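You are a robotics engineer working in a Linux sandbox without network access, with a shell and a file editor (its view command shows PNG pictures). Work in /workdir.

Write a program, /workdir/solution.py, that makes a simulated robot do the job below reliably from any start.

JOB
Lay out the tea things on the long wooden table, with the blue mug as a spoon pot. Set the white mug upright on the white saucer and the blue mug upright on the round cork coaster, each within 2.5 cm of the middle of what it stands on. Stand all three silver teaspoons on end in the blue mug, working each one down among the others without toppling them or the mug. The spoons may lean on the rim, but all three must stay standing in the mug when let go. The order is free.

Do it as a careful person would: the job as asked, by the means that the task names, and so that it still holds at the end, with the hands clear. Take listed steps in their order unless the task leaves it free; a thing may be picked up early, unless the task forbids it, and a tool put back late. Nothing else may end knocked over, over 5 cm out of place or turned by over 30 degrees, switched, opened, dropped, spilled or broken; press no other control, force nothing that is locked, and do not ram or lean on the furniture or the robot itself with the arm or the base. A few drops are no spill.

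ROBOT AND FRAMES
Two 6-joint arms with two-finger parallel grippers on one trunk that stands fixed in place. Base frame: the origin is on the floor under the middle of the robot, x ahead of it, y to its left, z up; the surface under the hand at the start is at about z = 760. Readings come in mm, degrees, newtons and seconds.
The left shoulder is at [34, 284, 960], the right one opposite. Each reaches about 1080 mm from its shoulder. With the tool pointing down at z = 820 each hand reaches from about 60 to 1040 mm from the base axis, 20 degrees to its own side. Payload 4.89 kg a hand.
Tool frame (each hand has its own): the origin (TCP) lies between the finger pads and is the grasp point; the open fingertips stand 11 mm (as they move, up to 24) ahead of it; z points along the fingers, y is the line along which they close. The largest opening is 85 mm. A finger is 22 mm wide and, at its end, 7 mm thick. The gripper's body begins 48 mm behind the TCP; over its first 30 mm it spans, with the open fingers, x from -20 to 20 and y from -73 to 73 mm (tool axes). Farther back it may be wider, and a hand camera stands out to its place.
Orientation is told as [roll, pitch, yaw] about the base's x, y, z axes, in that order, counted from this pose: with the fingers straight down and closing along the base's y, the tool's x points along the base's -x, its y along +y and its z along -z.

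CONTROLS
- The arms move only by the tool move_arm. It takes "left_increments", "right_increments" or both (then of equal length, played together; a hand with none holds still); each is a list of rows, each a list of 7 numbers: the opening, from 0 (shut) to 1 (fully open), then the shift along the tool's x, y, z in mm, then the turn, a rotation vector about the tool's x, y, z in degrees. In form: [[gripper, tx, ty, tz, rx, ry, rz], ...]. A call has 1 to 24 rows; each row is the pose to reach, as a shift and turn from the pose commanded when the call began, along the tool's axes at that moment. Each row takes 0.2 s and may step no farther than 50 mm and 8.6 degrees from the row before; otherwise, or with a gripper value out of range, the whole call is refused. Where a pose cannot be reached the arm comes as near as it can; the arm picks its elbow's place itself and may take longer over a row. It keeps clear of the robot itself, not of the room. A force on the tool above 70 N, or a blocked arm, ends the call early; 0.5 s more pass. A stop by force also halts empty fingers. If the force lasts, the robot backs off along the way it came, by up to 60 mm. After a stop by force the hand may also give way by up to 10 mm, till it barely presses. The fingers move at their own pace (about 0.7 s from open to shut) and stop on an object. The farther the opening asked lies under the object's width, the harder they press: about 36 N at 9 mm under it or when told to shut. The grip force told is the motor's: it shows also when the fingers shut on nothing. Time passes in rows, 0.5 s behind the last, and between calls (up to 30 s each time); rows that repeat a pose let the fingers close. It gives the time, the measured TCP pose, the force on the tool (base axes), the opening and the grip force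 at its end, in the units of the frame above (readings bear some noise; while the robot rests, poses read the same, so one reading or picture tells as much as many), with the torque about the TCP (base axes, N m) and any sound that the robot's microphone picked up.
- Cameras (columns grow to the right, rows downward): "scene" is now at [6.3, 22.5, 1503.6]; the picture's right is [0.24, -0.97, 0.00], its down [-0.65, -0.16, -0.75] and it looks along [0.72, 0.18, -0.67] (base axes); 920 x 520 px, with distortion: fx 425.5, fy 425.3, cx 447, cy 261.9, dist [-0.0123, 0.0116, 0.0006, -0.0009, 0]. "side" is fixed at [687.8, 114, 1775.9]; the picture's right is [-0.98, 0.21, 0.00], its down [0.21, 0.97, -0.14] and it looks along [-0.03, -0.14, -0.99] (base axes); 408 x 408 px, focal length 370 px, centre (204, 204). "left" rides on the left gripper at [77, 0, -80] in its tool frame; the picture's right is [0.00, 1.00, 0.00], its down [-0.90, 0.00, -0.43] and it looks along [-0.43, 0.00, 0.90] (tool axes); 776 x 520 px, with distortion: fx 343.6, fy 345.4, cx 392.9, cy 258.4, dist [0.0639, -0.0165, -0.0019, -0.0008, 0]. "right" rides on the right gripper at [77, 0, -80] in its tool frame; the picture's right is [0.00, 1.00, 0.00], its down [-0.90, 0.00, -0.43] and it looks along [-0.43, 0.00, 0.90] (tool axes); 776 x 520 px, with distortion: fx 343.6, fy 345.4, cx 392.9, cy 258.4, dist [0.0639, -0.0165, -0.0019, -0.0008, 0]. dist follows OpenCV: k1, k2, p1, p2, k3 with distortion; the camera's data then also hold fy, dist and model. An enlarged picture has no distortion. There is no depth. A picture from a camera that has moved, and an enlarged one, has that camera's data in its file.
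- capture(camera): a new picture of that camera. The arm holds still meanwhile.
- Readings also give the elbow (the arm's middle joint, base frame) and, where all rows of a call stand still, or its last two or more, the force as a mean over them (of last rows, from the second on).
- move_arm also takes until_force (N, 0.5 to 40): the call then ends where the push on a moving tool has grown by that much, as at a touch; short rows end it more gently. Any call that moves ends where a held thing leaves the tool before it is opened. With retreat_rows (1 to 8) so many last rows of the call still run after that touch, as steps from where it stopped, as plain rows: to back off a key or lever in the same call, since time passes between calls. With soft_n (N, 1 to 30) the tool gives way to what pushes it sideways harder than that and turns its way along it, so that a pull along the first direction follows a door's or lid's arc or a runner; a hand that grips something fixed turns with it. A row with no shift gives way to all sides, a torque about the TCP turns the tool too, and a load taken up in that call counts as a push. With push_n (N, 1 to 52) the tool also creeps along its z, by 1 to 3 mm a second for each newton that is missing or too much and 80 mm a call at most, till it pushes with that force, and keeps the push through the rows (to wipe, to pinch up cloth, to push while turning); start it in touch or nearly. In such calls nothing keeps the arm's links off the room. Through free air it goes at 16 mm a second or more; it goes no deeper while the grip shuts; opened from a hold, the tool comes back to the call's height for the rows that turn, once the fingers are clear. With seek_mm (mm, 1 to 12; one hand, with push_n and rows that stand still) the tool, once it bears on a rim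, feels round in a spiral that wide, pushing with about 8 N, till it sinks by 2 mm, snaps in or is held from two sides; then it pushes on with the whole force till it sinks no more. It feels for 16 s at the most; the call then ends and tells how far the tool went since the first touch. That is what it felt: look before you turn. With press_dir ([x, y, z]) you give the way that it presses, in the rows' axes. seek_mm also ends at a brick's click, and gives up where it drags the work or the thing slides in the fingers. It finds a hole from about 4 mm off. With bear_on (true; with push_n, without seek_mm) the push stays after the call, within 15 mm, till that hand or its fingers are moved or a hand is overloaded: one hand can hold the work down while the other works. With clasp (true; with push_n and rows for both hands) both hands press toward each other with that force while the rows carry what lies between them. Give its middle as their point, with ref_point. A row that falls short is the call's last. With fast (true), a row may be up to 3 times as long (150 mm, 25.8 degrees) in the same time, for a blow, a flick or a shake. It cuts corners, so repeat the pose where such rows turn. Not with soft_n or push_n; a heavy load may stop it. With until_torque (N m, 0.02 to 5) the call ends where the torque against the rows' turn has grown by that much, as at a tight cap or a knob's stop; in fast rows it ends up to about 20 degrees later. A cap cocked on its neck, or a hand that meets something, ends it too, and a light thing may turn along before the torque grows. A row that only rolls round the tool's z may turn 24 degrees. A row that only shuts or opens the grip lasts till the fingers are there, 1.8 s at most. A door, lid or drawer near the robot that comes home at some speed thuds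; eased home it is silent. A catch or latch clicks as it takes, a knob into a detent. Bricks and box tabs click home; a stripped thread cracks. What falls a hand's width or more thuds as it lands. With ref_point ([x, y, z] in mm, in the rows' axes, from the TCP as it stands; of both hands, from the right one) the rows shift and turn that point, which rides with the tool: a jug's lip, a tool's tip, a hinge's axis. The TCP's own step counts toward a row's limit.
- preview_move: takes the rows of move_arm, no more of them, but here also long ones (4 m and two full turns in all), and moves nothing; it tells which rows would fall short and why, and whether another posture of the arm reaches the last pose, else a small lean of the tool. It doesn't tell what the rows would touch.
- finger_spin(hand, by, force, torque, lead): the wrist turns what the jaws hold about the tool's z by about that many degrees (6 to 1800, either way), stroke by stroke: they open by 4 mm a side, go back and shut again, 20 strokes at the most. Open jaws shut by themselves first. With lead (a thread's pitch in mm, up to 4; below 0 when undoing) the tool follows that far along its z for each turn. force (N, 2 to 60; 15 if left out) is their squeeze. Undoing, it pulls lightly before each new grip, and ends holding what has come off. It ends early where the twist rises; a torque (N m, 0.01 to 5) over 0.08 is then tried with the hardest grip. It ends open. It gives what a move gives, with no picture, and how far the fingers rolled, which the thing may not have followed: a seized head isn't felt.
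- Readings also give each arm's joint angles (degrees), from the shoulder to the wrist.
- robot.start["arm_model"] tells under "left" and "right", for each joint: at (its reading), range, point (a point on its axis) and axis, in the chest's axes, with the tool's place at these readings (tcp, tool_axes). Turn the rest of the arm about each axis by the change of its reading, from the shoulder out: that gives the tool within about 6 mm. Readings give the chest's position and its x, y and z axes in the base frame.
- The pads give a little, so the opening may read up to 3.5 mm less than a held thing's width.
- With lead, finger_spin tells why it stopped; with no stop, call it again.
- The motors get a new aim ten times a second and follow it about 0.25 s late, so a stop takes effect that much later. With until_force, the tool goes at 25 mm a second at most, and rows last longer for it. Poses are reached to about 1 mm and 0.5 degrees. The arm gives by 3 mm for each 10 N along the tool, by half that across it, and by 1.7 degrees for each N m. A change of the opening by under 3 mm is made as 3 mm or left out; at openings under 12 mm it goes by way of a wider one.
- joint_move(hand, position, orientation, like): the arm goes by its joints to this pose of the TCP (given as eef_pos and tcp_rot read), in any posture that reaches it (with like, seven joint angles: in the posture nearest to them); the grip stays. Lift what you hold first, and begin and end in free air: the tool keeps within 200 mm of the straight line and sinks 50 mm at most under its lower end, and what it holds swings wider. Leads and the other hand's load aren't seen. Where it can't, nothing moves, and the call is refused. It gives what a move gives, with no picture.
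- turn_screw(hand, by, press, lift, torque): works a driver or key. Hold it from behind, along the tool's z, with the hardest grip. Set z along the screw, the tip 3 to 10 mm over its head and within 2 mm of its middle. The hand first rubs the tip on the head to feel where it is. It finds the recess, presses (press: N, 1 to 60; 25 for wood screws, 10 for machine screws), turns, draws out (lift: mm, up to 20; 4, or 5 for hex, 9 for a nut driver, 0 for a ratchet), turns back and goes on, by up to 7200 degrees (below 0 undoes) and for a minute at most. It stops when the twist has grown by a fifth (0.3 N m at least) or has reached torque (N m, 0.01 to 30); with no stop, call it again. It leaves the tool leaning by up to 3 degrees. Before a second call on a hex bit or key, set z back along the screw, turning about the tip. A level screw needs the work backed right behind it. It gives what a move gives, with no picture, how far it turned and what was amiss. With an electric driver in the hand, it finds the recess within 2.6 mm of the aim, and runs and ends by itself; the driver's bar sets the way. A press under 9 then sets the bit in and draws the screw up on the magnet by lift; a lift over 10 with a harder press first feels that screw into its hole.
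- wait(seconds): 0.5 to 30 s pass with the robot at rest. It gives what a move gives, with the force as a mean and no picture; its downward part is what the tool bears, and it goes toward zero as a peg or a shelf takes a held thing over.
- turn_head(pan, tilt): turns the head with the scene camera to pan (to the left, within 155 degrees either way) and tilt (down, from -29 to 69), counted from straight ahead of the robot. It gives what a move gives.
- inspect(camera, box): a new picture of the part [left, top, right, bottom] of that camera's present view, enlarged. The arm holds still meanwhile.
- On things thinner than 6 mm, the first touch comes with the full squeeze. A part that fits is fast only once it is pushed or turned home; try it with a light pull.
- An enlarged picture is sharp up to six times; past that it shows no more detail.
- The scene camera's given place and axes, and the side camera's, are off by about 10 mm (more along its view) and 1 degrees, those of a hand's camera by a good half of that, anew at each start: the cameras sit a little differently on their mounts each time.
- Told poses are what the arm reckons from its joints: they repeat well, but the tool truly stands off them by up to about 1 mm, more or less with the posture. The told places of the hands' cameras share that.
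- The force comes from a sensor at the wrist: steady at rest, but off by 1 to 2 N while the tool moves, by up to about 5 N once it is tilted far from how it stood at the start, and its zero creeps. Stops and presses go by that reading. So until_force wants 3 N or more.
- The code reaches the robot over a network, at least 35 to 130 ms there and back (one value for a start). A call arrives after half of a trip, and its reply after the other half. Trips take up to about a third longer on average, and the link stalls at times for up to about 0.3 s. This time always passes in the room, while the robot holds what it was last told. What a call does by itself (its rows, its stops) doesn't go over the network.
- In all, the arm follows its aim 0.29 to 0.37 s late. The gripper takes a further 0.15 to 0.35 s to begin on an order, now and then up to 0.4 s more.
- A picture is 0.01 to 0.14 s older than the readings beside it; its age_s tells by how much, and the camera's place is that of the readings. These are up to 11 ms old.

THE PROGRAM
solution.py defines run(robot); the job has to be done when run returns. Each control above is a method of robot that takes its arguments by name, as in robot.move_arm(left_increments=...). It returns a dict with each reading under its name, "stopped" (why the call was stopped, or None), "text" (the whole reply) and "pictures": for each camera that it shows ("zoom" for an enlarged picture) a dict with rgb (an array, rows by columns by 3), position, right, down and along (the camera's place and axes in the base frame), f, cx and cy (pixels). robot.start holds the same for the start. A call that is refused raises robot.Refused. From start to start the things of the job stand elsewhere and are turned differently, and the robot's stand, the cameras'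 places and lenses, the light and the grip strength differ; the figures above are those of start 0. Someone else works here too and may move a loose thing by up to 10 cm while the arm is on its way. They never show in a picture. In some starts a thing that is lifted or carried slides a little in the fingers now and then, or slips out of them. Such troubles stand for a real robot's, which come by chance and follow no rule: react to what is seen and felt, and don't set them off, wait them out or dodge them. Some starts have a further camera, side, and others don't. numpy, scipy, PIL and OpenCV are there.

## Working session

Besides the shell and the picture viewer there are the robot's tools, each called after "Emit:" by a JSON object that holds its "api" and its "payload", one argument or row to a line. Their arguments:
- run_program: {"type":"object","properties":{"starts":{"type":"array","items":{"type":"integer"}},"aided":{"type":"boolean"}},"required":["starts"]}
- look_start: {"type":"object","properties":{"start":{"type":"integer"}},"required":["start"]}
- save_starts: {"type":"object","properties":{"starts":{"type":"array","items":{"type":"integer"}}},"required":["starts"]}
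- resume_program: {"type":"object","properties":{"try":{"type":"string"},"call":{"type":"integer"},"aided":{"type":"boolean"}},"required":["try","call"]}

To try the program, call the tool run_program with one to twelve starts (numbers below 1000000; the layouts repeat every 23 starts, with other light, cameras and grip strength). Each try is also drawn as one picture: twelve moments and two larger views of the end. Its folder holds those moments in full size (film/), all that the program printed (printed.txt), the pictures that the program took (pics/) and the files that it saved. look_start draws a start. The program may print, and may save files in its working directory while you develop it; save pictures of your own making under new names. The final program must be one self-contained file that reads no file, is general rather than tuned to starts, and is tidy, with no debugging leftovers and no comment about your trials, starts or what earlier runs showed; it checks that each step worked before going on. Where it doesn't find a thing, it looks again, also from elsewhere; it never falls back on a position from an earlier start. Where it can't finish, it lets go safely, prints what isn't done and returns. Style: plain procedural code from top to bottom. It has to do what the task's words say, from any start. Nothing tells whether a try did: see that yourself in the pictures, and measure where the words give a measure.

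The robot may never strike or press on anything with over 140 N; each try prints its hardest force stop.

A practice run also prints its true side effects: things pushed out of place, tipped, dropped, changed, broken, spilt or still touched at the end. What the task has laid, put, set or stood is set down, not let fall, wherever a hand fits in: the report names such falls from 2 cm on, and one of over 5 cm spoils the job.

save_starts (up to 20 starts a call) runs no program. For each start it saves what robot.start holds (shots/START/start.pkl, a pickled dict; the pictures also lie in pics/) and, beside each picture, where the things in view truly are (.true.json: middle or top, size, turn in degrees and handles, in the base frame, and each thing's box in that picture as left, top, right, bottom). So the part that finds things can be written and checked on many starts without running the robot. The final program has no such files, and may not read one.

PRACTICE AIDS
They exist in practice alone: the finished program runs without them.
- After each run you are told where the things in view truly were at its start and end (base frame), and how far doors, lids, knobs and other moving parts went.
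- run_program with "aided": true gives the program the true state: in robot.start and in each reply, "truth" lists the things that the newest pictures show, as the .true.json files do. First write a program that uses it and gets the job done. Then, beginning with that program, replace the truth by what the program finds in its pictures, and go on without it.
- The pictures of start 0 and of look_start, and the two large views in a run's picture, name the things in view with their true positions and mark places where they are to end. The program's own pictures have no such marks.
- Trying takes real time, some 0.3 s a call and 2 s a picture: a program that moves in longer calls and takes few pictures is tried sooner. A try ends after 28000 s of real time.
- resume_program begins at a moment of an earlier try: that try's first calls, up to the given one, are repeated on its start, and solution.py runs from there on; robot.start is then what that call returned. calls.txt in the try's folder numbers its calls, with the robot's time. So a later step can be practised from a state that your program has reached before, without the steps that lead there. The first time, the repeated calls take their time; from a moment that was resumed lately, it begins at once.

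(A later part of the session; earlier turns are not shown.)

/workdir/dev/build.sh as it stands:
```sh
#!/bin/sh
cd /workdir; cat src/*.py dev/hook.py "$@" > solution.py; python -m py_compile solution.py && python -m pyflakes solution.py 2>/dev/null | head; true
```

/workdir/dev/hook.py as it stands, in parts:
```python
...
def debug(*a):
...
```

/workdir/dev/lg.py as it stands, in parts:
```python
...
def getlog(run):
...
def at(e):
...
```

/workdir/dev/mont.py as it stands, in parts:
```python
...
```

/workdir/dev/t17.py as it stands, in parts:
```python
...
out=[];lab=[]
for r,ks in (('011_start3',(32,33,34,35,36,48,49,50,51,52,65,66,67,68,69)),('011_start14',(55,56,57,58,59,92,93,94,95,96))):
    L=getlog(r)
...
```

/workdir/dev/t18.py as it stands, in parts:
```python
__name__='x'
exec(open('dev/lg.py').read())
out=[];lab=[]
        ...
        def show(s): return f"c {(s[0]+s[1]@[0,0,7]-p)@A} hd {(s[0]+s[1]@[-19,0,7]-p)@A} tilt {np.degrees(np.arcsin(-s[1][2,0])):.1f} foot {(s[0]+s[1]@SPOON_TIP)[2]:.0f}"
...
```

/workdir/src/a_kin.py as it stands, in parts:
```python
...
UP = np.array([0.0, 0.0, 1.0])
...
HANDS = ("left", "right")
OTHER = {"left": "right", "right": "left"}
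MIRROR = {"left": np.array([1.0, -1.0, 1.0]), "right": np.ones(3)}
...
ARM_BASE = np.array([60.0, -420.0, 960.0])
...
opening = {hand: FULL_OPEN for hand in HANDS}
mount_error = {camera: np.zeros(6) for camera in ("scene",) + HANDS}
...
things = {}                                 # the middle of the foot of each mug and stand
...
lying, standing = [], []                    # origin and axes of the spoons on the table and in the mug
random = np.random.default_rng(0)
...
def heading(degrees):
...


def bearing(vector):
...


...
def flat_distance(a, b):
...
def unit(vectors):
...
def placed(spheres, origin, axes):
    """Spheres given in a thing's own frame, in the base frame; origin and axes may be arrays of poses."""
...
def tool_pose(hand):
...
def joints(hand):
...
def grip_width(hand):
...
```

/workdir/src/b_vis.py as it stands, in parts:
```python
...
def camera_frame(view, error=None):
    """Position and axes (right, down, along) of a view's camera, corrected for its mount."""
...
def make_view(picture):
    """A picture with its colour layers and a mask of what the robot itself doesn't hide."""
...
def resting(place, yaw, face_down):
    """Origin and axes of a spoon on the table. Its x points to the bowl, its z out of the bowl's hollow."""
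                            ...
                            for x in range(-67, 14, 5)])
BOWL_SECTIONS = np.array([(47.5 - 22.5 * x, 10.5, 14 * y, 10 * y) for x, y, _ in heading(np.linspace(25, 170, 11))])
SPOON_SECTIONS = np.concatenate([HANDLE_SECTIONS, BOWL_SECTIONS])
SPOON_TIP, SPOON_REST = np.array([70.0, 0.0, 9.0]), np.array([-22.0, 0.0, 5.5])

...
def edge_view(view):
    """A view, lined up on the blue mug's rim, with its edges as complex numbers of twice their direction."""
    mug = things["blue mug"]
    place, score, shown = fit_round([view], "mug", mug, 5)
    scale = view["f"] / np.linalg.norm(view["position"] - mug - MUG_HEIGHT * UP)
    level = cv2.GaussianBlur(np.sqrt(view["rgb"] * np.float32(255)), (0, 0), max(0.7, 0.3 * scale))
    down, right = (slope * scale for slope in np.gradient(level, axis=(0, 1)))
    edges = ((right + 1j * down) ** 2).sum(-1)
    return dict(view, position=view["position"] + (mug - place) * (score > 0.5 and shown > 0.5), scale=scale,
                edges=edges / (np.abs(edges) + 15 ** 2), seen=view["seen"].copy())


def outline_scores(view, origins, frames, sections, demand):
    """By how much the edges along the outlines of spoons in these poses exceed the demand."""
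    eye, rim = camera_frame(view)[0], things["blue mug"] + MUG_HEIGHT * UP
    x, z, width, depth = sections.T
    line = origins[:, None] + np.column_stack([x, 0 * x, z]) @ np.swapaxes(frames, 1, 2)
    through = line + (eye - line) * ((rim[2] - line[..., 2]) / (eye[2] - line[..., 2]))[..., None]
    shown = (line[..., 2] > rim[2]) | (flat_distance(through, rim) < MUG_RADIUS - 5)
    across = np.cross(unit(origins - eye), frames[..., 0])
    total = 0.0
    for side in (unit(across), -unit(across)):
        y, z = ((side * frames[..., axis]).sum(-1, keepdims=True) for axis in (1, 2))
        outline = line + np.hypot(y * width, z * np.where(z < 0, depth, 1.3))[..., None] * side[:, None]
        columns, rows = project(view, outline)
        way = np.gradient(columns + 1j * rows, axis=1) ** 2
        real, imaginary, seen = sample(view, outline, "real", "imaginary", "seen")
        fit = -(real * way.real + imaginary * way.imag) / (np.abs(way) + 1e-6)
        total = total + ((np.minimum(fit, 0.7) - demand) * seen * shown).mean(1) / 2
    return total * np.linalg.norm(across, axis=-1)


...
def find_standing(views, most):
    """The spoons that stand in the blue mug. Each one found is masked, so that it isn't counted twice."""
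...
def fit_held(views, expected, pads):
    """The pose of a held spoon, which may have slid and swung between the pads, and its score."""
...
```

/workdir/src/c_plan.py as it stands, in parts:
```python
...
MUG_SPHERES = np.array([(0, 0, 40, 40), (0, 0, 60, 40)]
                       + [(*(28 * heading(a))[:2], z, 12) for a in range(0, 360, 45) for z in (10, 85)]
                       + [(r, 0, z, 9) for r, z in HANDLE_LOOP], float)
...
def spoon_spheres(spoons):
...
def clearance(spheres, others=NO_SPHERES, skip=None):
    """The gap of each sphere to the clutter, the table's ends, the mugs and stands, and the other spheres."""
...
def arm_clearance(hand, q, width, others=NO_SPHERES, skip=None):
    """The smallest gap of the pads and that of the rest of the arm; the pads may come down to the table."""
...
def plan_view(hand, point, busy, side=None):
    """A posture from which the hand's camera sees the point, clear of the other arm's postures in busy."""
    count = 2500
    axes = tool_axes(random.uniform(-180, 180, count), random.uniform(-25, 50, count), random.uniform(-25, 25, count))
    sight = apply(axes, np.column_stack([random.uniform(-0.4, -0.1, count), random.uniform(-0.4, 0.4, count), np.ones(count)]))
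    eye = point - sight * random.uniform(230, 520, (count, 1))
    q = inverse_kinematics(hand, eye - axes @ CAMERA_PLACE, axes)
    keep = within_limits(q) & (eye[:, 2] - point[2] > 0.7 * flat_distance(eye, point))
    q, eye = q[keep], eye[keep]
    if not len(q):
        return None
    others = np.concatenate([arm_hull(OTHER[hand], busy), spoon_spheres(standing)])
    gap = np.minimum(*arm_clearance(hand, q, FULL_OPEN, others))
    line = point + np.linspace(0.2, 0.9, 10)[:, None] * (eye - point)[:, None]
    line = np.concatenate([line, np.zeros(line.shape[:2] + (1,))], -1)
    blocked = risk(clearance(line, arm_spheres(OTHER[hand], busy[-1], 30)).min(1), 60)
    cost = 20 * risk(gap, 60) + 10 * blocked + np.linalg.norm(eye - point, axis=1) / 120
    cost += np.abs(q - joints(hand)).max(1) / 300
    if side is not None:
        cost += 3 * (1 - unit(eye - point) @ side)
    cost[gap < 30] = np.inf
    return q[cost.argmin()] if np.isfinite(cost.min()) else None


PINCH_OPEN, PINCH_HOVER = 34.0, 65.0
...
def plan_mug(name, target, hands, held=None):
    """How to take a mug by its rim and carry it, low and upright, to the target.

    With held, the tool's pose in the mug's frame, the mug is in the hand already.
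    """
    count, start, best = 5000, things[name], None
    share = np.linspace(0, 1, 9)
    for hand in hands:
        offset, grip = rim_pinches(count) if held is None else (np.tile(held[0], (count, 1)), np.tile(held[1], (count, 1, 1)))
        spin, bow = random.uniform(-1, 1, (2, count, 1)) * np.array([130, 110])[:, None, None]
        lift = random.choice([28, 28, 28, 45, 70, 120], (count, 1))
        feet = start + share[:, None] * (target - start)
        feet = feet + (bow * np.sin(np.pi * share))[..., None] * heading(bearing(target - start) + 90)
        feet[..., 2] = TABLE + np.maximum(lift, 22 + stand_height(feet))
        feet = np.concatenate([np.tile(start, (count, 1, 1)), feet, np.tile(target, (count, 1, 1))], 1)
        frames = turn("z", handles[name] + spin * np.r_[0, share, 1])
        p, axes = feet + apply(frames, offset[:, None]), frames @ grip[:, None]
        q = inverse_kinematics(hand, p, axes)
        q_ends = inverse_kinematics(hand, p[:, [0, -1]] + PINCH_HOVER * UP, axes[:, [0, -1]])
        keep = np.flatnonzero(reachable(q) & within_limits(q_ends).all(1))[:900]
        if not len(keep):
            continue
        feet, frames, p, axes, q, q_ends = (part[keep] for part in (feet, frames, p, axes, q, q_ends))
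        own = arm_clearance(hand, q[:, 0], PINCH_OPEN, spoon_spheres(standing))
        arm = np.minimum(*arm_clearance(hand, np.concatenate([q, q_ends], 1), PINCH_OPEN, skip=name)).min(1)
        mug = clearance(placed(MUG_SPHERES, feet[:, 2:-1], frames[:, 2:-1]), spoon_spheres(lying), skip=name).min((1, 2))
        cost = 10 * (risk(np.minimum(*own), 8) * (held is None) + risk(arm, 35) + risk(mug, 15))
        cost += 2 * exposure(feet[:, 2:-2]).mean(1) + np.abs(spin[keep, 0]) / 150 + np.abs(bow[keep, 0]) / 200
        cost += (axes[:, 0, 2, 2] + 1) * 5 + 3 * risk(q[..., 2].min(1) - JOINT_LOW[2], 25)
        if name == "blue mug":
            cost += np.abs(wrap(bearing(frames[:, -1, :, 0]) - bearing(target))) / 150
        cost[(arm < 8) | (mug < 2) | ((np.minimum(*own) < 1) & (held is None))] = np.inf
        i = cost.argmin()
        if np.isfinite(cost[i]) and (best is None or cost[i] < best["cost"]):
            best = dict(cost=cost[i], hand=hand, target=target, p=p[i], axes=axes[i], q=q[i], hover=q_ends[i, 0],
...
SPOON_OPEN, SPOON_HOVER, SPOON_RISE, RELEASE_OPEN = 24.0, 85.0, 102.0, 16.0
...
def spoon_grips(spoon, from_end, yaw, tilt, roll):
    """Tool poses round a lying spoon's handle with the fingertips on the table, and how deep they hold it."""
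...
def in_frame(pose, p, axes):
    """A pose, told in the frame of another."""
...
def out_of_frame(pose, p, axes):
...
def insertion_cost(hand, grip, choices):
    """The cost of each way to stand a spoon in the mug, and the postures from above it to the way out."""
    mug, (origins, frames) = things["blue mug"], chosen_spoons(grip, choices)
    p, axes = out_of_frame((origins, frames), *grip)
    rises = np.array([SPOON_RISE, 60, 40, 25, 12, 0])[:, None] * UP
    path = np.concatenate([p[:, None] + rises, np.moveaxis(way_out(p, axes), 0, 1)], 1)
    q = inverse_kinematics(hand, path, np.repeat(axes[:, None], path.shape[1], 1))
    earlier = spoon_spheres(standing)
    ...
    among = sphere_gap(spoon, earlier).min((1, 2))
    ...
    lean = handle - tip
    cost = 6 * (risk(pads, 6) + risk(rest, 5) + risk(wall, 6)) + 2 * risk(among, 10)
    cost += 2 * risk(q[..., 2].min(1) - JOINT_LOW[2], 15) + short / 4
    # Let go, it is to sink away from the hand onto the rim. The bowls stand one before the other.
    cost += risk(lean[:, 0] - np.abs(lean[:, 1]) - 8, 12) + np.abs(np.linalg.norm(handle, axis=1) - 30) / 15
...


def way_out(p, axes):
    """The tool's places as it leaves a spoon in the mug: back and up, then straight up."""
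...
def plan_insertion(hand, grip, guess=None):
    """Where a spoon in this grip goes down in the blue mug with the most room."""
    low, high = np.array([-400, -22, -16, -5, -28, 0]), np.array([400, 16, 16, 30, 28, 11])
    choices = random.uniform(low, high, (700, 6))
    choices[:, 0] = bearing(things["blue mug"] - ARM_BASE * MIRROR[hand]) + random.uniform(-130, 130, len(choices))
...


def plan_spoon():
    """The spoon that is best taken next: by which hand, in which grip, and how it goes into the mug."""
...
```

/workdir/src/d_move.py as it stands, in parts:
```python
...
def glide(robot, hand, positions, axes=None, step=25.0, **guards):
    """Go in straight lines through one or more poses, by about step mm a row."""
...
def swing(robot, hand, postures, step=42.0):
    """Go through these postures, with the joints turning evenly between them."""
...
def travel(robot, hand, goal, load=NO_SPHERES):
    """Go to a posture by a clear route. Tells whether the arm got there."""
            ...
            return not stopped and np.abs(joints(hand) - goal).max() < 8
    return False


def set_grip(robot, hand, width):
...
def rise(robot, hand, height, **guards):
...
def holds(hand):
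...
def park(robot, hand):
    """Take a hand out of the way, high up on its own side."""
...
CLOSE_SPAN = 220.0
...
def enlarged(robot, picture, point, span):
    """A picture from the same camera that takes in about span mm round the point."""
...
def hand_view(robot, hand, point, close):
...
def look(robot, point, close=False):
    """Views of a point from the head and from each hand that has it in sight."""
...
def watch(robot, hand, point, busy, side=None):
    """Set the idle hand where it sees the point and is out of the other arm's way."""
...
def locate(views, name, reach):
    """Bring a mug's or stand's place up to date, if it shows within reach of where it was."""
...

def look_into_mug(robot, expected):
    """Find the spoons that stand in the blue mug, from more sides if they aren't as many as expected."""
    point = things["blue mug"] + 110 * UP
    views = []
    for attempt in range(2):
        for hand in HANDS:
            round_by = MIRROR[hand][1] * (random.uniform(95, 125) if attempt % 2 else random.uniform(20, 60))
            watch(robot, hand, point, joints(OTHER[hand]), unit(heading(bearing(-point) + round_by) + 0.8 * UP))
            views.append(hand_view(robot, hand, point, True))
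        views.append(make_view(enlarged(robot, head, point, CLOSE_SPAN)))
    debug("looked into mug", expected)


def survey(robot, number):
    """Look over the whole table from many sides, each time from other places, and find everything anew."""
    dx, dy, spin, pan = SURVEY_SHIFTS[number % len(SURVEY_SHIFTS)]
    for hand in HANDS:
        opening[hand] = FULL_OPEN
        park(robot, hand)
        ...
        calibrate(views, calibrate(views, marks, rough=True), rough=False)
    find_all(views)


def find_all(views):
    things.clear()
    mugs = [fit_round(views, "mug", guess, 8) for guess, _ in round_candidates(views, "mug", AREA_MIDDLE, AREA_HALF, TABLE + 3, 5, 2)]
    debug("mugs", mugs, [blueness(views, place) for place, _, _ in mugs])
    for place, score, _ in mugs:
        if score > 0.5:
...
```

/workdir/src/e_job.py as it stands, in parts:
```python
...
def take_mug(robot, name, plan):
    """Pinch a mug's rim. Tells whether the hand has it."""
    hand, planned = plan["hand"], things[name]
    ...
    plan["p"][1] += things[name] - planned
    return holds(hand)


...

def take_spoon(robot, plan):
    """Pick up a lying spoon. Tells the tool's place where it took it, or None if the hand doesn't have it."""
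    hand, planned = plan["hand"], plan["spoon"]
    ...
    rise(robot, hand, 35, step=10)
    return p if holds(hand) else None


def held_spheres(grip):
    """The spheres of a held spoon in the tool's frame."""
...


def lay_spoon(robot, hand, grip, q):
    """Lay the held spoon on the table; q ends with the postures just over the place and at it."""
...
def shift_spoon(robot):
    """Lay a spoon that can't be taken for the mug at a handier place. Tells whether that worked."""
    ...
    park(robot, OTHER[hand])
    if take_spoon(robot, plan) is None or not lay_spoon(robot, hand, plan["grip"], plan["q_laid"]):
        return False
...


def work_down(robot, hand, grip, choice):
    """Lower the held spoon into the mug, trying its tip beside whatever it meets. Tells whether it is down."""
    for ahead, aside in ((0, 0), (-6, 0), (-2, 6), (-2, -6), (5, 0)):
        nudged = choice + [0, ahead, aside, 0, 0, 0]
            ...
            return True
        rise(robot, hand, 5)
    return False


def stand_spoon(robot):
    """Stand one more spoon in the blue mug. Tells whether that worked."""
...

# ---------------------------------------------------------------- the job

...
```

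View /workdir/dev/m1.png

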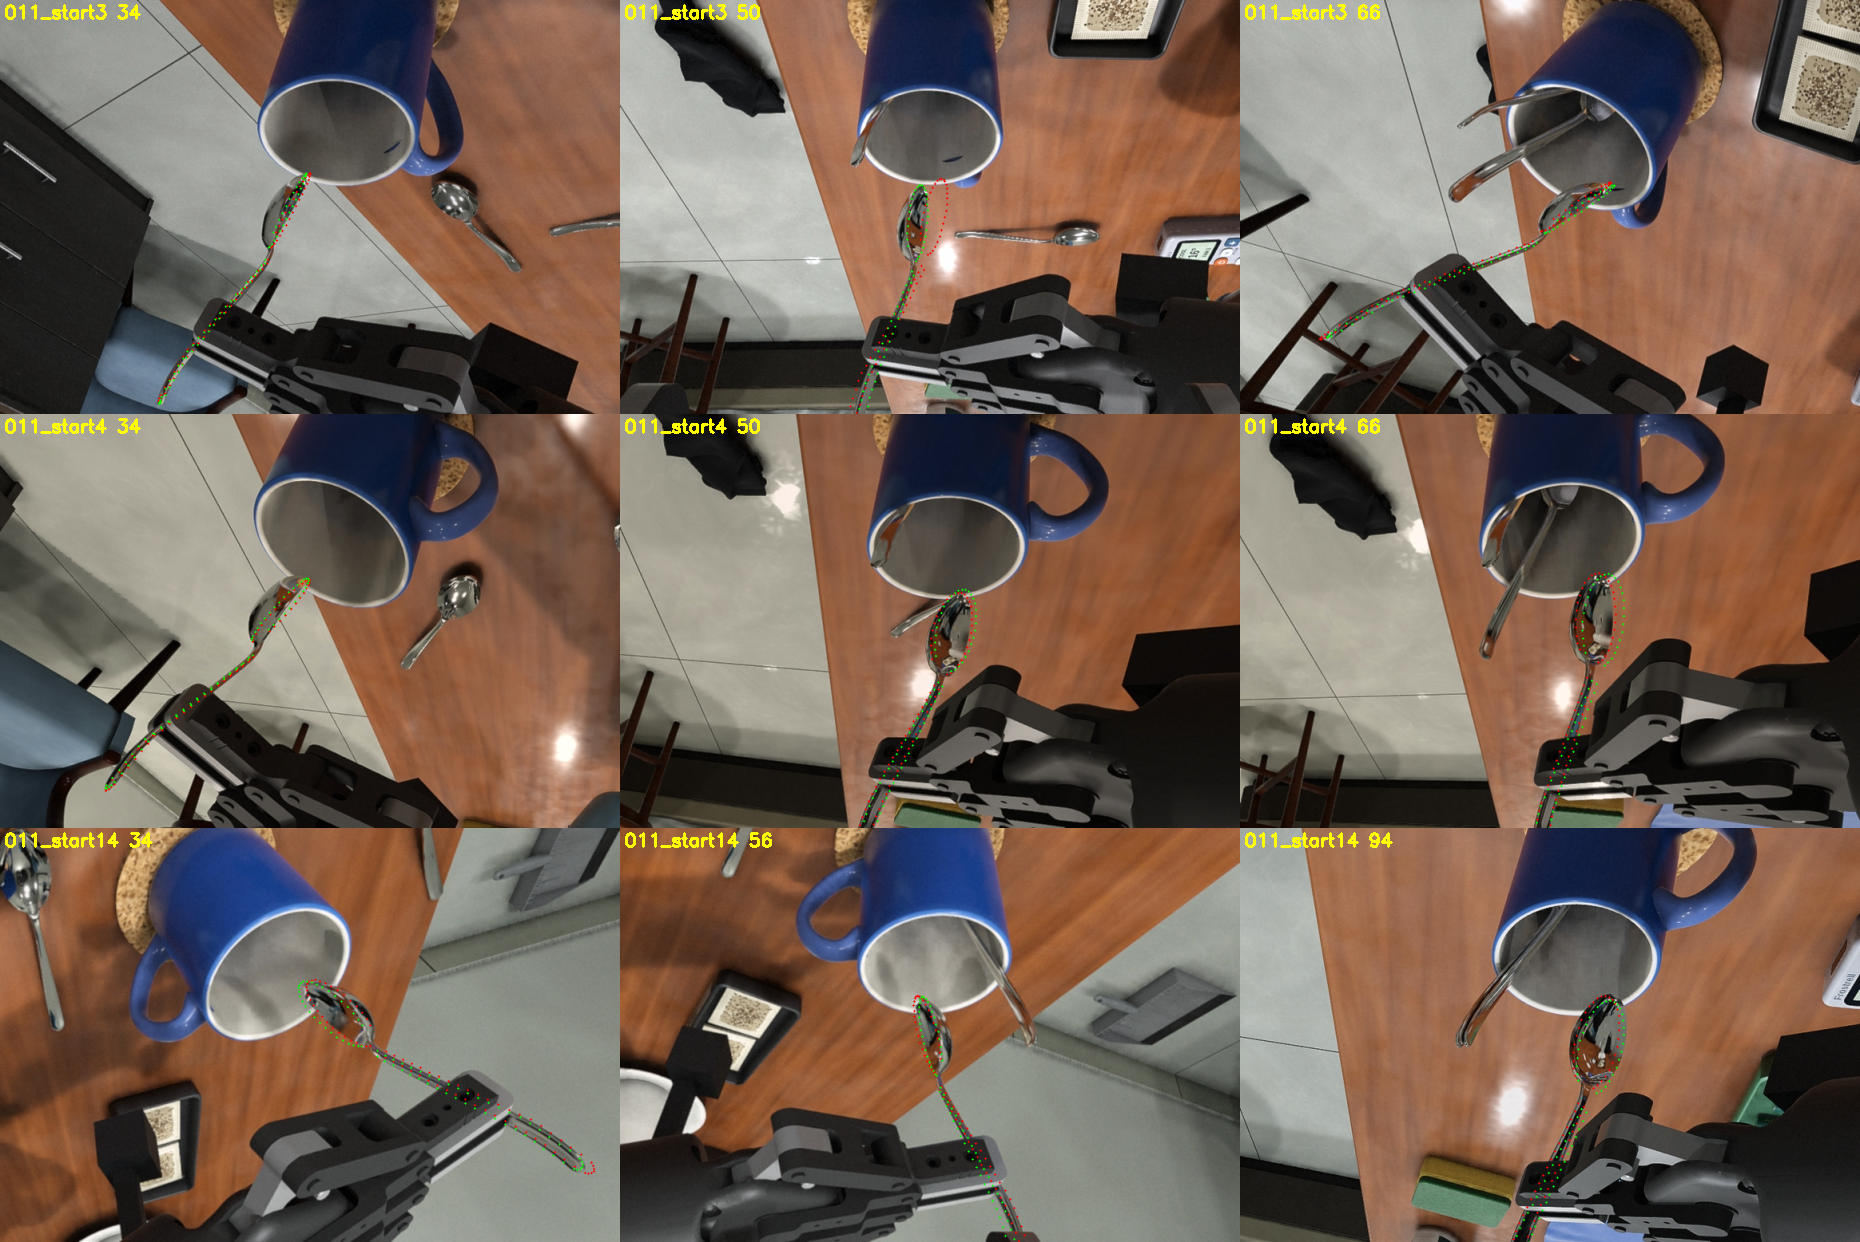

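```bash
cd /workdir && cat > dev/t19.py <<'EOF'
__name__='x'
exec(open('dev/lg.py').read())
cases=[]
for r in sys.argv[1:]:
    L=getlog(r)
    for k,e in enumerate(L):
        at(e); hs=[h for h in HANDS if opening[h]==0 and grip_width(h)>1]
        if not hs or e['picture']['camera']!='scene': continue
        h=hs[0]; p,A=tool_pose(h)
        if abs(A[2,2])>0.6 or flat_distance(p,things['blue mug'])>100: continue
        if (r,k)==('011_start3',50): continue
        ks=[k]; j=k+1
        while j<len(L) and L[j]['state']['clock']==e['state']['clock']: ks.append(j); j+=1
        ks=[q for q in ks if not (q+1 in ks and L[q+1]['picture']['camera']==L[q]['picture']['camera'])]
        yaw=0 if A[2,0]>0 else 180
        sp=resting(np.zeros(3),0,False); gp,gA,_=spoon_grips(sp,43,yaw,0,0); grip=in_frame(sp,gp+UP,gA)
        exp=out_of_frame((p,A),*in_frame(grip,np.zeros(3),np.eye(3)))
        mount=dict(mount_error)
        for q in ks:
            v=edge_view(make_view(L[q]['picture']))
            eye,ax=camera_frame(v); v.update(position=eye,right=ax[:,0],down=ax[:,1],along=ax[:,2],camera='none')
            for layer, part in (("real", v["edges"].real), ("imaginary", v["edges"].imag)):
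                v[layer] = cv2.GaussianBlur(np.float32(part * v["seen"]), (0, 0), 0.6 * v["scale"])
            cases.append((v,exp,things['blue mug'].copy()))
mount_error['none']=np.zeros(6)
sh=np.array([(a,b,c) for a in (-1.5,0,1.5) for b in (-1.5,-.75,0,.75,1.5) for c in (-1.5,-.75,0,.75,1.5)])
def sec(x):
    c,l,z,sl,w,d,zn,xn=x
    H=np.array([(x, np.interp(x, [-45, 15,xn], [1.3, 12.5,zn]), np.interp(x, [-45, 15], [4.2, 1.9]), 1.3) for x in range(-67, 24, 5)])
    return np.concatenate([H,np.array([(c - l * a, z+sl*a, w * y, d * y) for a, y, _ in heading(np.linspace(25, 170, 14))])])
def f(x):
    S=sec(x); tot=0
    for v,exp,mug in cases:
        things['blue mug']=mug
        tot+=outline_scores(v,exp[0]+sh@exp[1].T,np.repeat(exp[1][None],len(sh),0),S,0.3).max()
    return tot
x=np.array([47.5,22.5,10.5,0,14,10,11,23.]); b=f(x); print(b)
for it in range(1200):
    y=x+random.normal(0,1.2 if it<700 else .4,8)*(random.uniform(0,1,8)<.4); s=f(y)
    if s>b: x,b=y,s
    if it%300==299: print(x,b)
EOF
python dev/t19.py 011_start3 011_start4 011_start14
```

```text
1.0027615440326687
[47.1 21.4  8.9  0.7 13.3  8.  11.6 24.9] 1.4510585801463038
[47.  21.7  8.9  1.4 13.7  7.5 11.7 30.8] 1.548453568171709
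[47.1 21.7  8.9  1.4 13.8  7.3 11.8 29.3] 1.5564488525744204
[47.1 21.7  8.9  1.4 13.7  7.4 11.8 29.5] 1.5567137361142143
```

```bash
cd /workdir && python - <<'EOF'
def sub(f, old, new):
    s=open(f).read(); assert s.count(old)==1,(f,old,s.count(old)); open(f,'w').write(s.replace(old,new))
sub('src/b_vis.py','(47.5 - 22.5 * x, 10.5, 14 * y, 10 * y)','(47 - 22 * x, 9 + 1.4 * x, 13.8 * y, 7.5 * y)')
sub('src/b_vis.py','np.array([70.0, 0.0, 9.0])','np.array([70.0, 0.0, 8.0])')
s=open('src/d_move.py').read()
a=s.index("def look_into_mug"); b=s.index("def survey")
s=s[:a]+'''def look_into_mug(robot, expected):
    """Find the spoons that stand in the blue mug, from more sides if fewer show. Tells whether all were seen."""
    point, views = things["blue mug"] + 110 * UP, []
    for low, high in ((20, 60), (95, 125), (-10, 90)):
        for hand in HANDS:
            side = heading(bearing(-point) + MIRROR[hand][1] * random.uniform(low, high))
            watch(robot, hand, point, joints(OTHER[hand]), unit(side + 0.8 * UP))
            views.append(hand_view(robot, hand, point, True))
        overview = [make_view(enlarged(robot, head, point, CLOSE_SPAN))]
        if not locate(views + overview, "blue mug", 12):
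            return False
        standing[:] = find_standing(views + overview, expected)
        if len(standing) == expected:
            return True
    return False


'''+s[b:]
s=s.replace('''    find_all(views)


''','''    find_all(views)
    if "blue mug" in things and len(lying) < 3:
        look_into_mug(robot, 3 - len(lying))
    else:
        standing.clear()


''')
open('src/d_move.py','w').write(s)

sub('src/c_plan.py','''        own = arm_clearance(hand, q[:, 0], PINCH_OPEN, spoon_spheres(standing))
        arm = np.minimum(*arm_clearance(hand, np.concatenate([q, q_ends], 1), PINCH_OPEN, skip=name)).min(1)
        mug = clearance(placed(MUG_SPHERES, feet[:, 2:-1], frames[:, 2:-1]), spoon_spheres(lying), skip=name).min((1, 2))
''','''        coming = np.linspace(q[:, 0], q_ends[:, 0], 4, axis=1)
        own = [gap.min(1) for gap in arm_clearance(hand, coming, PINCH_OPEN, spoon_spheres(standing))]
        arm = np.minimum(*arm_clearance(hand, np.concatenate([q, q_ends], 1), PINCH_OPEN, spoons, name)).min(1)
        mug = clearance(placed(MUG_SPHERES, feet[:, 2:-1], frames[:, 2:-1]), spoons, name).min((1, 2))
''')
sub('src/c_plan.py','''    share = np.linspace(0, 1, 9)
    for hand in hands:''','''    share = np.linspace(0, 1, 9)
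    spoons = spoon_spheres(lying if name == "blue mug" else lying + standing)
    for hand in hands:''')
sub('src/c_plan.py','''    low, high = np.array([-400, -22, -16, -5, -28, 0]), np.array([400, 16, 16, 30, 28, 11])
''','''    low, high = np.array([-400, -22, -16, -5, -28, 0]), np.array([400, 16, 16, 30, 28, 14])
''')
sub('src/c_plan.py','''+ short / 4
''','''+ short / 4 + np.maximum(short - 11, 0)
''')
s=open('src/e_job.py').read()
a=s.index("def stand_spoon"); b=s.index("# ---------------------------------------------------------------- the job")
s=s[:a]+'''def aim_spoon(robot, hand, grip, insertion):
    """Over the mug, see where it stands and how the spoon sits in the fingers. Tells the grip and a plan to suit."""
    mug, tool = things["blue mug"], tool_pose(hand)
    views = look(robot, mug + 150 * UP, close=True)
    if not locate(views, "blue mug", 12) or flat_distance(things["blue mug"], mug) > 10:
        return grip, None
    expected = out_of_frame(tool, *in_frame(grip, np.zeros(3), np.eye(3)))
    spoon, score = fit_held(views, expected, tool[0] + 18 * tool[1][:, 2])
    debug("held", grip_width(hand), score, (spoon[0] + spoon[1] @ SPOON_TIP - expected[0] - expected[1] @ SPOON_TIP) @ tool[1])
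    if score > 0.05:
        grip = in_frame(spoon, *tool)
    insertion = plan_insertion(hand, grip, insertion["choice"])
    debug("replan", insertion and (insertion["cost"], insertion["gaps"]))
    if insertion is None or swing(robot, hand, insertion["q"][0], 15.0) or not holds(hand):
        return grip, None
    return grip, insertion


def stand_spoon(robot):
    """Stand one more spoon in the blue mug. Tells whether that worked."""
    plan = plan_spoon()
    if plan is None:
        return shift_spoon(robot)
    hand, grip, insertion, mug = plan["hand"], plan["grip"], plan["insertion"], things["blue mug"]
    debug("plan spoon", hand, grip[1][0, 0], plan["cost"], insertion["gaps"])
    edge_on = insertion["spoon"][1][:, 1]
    edge_on = edge_on * np.sign(edge_on @ (ARM_BASE * MIRROR[OTHER[hand]] - mug))
    park(robot, hand)
    watch(robot, OTHER[hand], mug + 140 * UP, np.vstack([plan["q"][::2], insertion["q"][[5, 6, 0]]]), unit(edge_on + UP))
    if not take_spoon(robot, plan):
        return False
    arrived = travel(robot, hand, insertion["q"][0], held_spheres(grip)) and holds(hand)
    grip, insertion = aim_spoon(robot, hand, grip, insertion) if arrived else (grip, None)
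    if insertion is None or not work_down(robot, hand, grip, insertion["choice"]):
        lay_spoon(robot, hand, grip, plan["q"])
        return False
    set_grip(robot, hand, RELEASE_OPEN)
    glide(robot, hand, way_out(*tool_pose(hand)), step=8)
    standing.append(insertion["spoon"])
    return look_into_mug(robot, len(standing))


'''+s[b:]
s=s.replace('''    """Lower the held spoon into the mug, trying its tip beside whatever it meets. Tells whether it is down."""
''','''    """Lower the held spoon into the mug, trying its tip beside whatever it meets, or else draw it out again.

    Tells whether it is down.
    """
    over = tool_pose(hand)[0][2]
''').replace('''        rise(robot, hand, 5)
    return False
''','''        rise(robot, hand, 5)
    rise(robot, hand, over - tool_pose(hand)[0][2], step=8)
    return False
''')
a=s.index("def take_spoon"); b=s.index("def held_spheres")
t=s[a:b].replace("return None","return False").replace("return p if holds(hand) else None","return holds(hand)").replace("Tells the tool's place where it took it, or None if the hand doesn't have it.","Tells whether the hand has it.")
s=s[:a]+t+s[b:]
s=s.replace("if take_spoon(robot, plan) is None or not lay_spoon","if not take_spoon(robot, plan) or not lay_spoon")
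open('src/e_job.py','w').write(s)
EOF
python dev/t18.py 011_start3 011_start4 011_start14 | grep -v exp | cut -c1-130; cat dev/t7.py
```

```text
011_start3 [34, 36]
   true c [-25.3  -0.3  18.2] hd [-6.9  0.  17.8] tilt 78 foot 886.0
   fit  c [-26.7   0.2  18.3] hd [-7.7  0.2 18.1] tilt 78.0 foot 886 0.23 tipshift [0.2 0.2 0.9] 0.3
   fit  c [-26.1   0.8  18.1] hd [-7.1  0.8 17.9] tilt 78.0 foot 887 0.14 tipshift [0.9 0.8 0.8] 0.2
011_start3 [50, 52]
   true c [-22.9   0.3  21.3] hd [-2.8  0.2 19. ] tilt 82 foot 885.0
   fit  c [-22.7   1.1  19.7] hd [-3.8  1.1 17.5] tilt 81.6 foot 886 0.14 tipshift [4.7 1.1 9.9] 0.3
   fit  c [-22.9   0.6  19.9] hd [-4.   0.6 17.6] tilt 81.6 foot 886 0.12 tipshift [ 4.5  0.6 10.2] 0.2
011_start3 [66, 67, 69]
   true c [27.7  0.4 17.7] hd [ 8.6  0.7 17.9] tilt 72 foot 880.0
   fit  c [28.1  0.8 17.1] hd [ 9.1  0.8 17.3] tilt 70.6 foot 883 0.19 tipshift [ 1.1  0.8 -1.9] 0.4
   fit  c [26.   1.3 17.4] hd [ 7.   1.3 17.5] tilt 71.2 foot 885 0.14 tipshift [-1.   1.3 -0.9] 0.1
011_start4 [34, 36]
   true c [-28.3  -0.5  18. ] hd [-8.8 -0.4 18.3] tilt 78 foot 883.0
   fit  c [-28.9  -1.8  17.6] hd [-9.9 -1.8 17.7] tilt 76.9 foot 885 0.25 tipshift [-1.9 -1.8 -1. ] 0.4
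   fit  c [-27.9  -0.4  17.9] hd [-8.9 -0.4 18.1] tilt 76.9 foot 885 0.12 tipshift [-0.9 -0.4 -0.7] 0.3
011_start4 [50, 52]
   true c [-27.6   0.   17. ] hd [-8.1 -0.1 17. ] tilt 78 foot 882.0
   fit  c [-26.7  -0.1  17.2] hd [-7.7 -0.1 17. ] tilt 77.4 foot 885 0.18 tipshift [ 0.3 -0.1  0.2] 0.3
   fit  c [-27.   -1.6  18.5] hd [-8.  -1.6 18.3] tilt 77.2 foot 884 0.09 tipshift [ 0.  -1.6  1.2] 0.2
011_start4 [66, 68]
   true c [-27.7  -0.2  18.1] hd [-8.3 -0.3 18.5] tilt 80 foot 883.0
   fit  c [-24.5   0.1  17.3] hd [-5.5  0.1 17.2] tilt 79.2 foot 888 0.11 tipshift [ 2.5  0.1 -0.2] 0.3
   fit  c [-25.6  -0.5  18.4] hd [-6.6 -0.5 18.5] tilt 78.5 foot 887 0.06 tipshift [ 1.4 -0.5  0.1] 0.2
011_start14 [34, 36, 37]
   true c [28.6 -0.1 18.3] hd [ 9.1  0.3 18.1] tilt 77 foot 881.0
   fit  c [27.   0.7 15.7] hd [ 8.   0.7 15.9] tilt 76.6 foot 885 0.18 tipshift [-0.   0.7 -3. ] 0.5
   fit  c [28.1 -1.8 17.3] hd [ 9.1 -1.8 17.5] tilt 76.6 foot 884 0.07 tipshift [ 1.1 -1.8 -1.3] 0.1
011_start14 [56, 58, 59]
   true c [28.3  0.7 19.1] hd [ 8.9  0.1 18.4] tilt 77 foot 880.0
   fit  c [26.   1.5 16.9] hd [ 7.   1.5 16.5] tilt 76.8 foot 884 0.2 tipshift [-1.   1.5  0.1] 0.5
   fit  c [25.6  1.2 17. ] hd [ 6.6  1.2 16.6] tilt 76.9 foot 884 0.11 tipshift [-1.4  1.2  0.4] 0.2
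011_start14 [94, 96]
   true c [-28.5  -0.8  17.9] hd [-10.2   0.2  17.7] tilt 78 foot 882.0
   fit  c [-23.9   1.4  13.5] hd [-4.9  1.4 14.3] tilt 74.8 foot 890 0.13 tipshift [ 3.2  1.4 -7.3] 0.4
   fit  c [-26.6  -0.9  15.4] hd [-7.7 -0.9 16. ] tilt 75.4 foot 887 0.11 tipshift [ 0.4 -0.9 -4.8] 0.1
exec(open('dev/off.py').read())
R=pickle.load(open('dev/rooms.pkl','rb'))
def setup(s):
    T=truth_of(s); sa=T['saucer'][0]
    r,s0=min(R.values(),key=lambda e:flat_distance(e[1],sa))
    d=np.rint((sa-s0)[:2]/CELL).astype(int)
    room.update({k:np.roll(v,d,(0,1)) for k,v in r.items() if k!='ends'}); room['ends']=(r['ends'][0]+(sa-s0)[1],r['ends'][1])
    things.clear(); things.update({n:T[n][0] for n in T if n!='spoons'}); handles.update({n:T[n][1] for n in STAND_OF})
    lying[:]=[(p,turn('z',y)) for p,y in T['spoons']]; standing[:]=[]
    return T
f=lambda a:' '.join(f'{x:.0f}' for x in a)
if __name__=='__main__':
  for s in map(int,sys.argv[1:]) if len(sys.argv)>1 else range(23):
    t0=time.time(); T=setup(s); print(s,'coaster',f(things['coaster'][:2]),len(lying))
    for n in ('white mug','blue mug'):
        tg=at_height(things[STAND_OF[n]],STAND_TOP); P=plan_mug(n,tg,HANDS)
        if P is None: print('   NONE',n)
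        else:
            print(f"   {n[:5]} {P['hand'][0]} c{P['cost']:.1f} gaps {f(P['gaps'])} tilt {np.degrees(np.arccos(-P['axes'][0][2,2])):.0f} lift {P['p'][5,2]-P['p'][0,2]:.0f} h {P['handle']:.0f}",end=';'); handles[n]=P['handle']
        things[n]=tg
    print()
    shifts=0
    while lying:
        P=plan_spoon()
        if P is None:
            print('\n   NO SPOON',[(f(p[:2]),round(bearing(a[:,0]))) for p,a in lying],end=' '); S=plan_shift(lying[0]); shifts+=1
            if S is None or shifts>3: print('NO SHIFT'); break
            print('shift',S['hand'],round(S['cost'],1),f(S['gaps']),f(S['target'])); lying[0]=resting(S['target'],S['yaw'],face_down(lying[0])); continue
        I=P['insertion']; print(f"   {P['hand'][0]}{int(P['grip'][1][0,0]>0)} c{P['cost']:.1f} {f(I['gaps'])}",end=';')
        lying[:]=[o for o in lying if o is not P['spoon']]
        mug=things['blue mug']; o,a=I['spoon']; tip=at_height(o+a@SPOON_TIP,mug[2]+7); d=unit((o+a@SPOON_REST-tip)*[1,1,0]); tip=tip-3*d
        t=np.linspace(0,70,71)[:,None]; r=tip+t*d; r=r[flat_distance(r,mug)<33][-1]
        standing.append(leaning_spoon(tip,at_height(r,mug[2]+95),a[:,2]))
    print(' t',round(time.time()-t0))
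```

```bash
cd /workdir && python - <<'EOF'
def sub(f, old, new):
    s=open(f).read(); assert s.count(old)==1,(f,old,s.count(old)); open(f,'w').write(s.replace(old,new))
sub('src/e_job.py','''    debug("held", grip_width(hand), score, (spoon[0] + spoon[1] @ SPOON_TIP - expected[0] - expected[1] @ SPOON_TIP) @ tool[1])
    if score > 0.05:
''','''    slid = spoon[0] - expected[0] + (spoon[1] - expected[1]) @ SPOON_TIP
    debug("held", grip_width(hand), score, slid @ tool[1])
    if score > 0.06 and np.linalg.norm(slid) > 4:
''')
EOF
python dev/t7.py 1 8 22 | cut -c1-220; sh dev/build.sh; cat dev/summ.py
```

```text
1 coaster 883 -52 3
   white r c1.8 gaps 11 10 46 20 tilt 2 lift 42 h -110;   blue  r c3.5 gaps 10 9 47 20 tilt 6 lift 35 h 146;
   l1 c4.6 4 6 994 14 15 7 -1 29 -0 10;   l1 c5.4 8 5 3 11 -49 -6 -12 20 -2 10;   l0 c5.6 10 7 1 13 -50 -18 -1 15 -4 10; t 8
8 coaster 347 31 3
   white l c1.7 gaps 12 10 51 20 tilt 2 lift 42 h 67;   blue  r c2.1 gaps 12 10 66 20 tilt 2 lift 28 h -9;
   r1 c4.9 5 10 994 13 132 7 -1 30 -0 11;   l1 c4.8 7 7 5 9 65 -6 -13 18 -7 9;   l0 c5.5 8 7 1 13 66 -18 -1 18 -4 10; t 12
22 coaster 950 38 3
   white r c1.8 gaps 11 9 50 20 tilt 11 lift 42 h -116;   blue  r c8.6 gaps 10 3 47 20 tilt 26 lift 28 h -158;
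   l0 c5.1 5 8 994 11 -38 5 7 28 3 11;   l1 c5.7 6 7 2 10 -1 -8 13 19 7 9;   l1 c5.8 8 5 2 13 26 -17 3 12 1 8; t 8
import json,glob,pickle,sys
for s in range(40):
    seen={}
    for f in glob.glob(f'shots/{s}/pics/*.true.json'):
        for t in json.load(open(f))['things']:
            k=(t['name'],tuple(t.get('centre',t.get('top'))))
            seen[k]=t
    d=pickle.load(open(f'shots/{s}/start.pkl','rb'))
    print('---',s,d['left_eef_pos'],d['left_tcp_rot'],d['right_eef_pos'],d['right_tcp_rot'],d['head pan, tilt'],d['chest position'],list(d['pictures']))
    if s>24: continue
    for k,t in sorted(seen.items()):
        if 'key' in k[0]: continue
        print('   ',k[0],k[1],t.get('size'),t.get('yaw'),t.get('tilt'),t.get('foot_top_z'))
```

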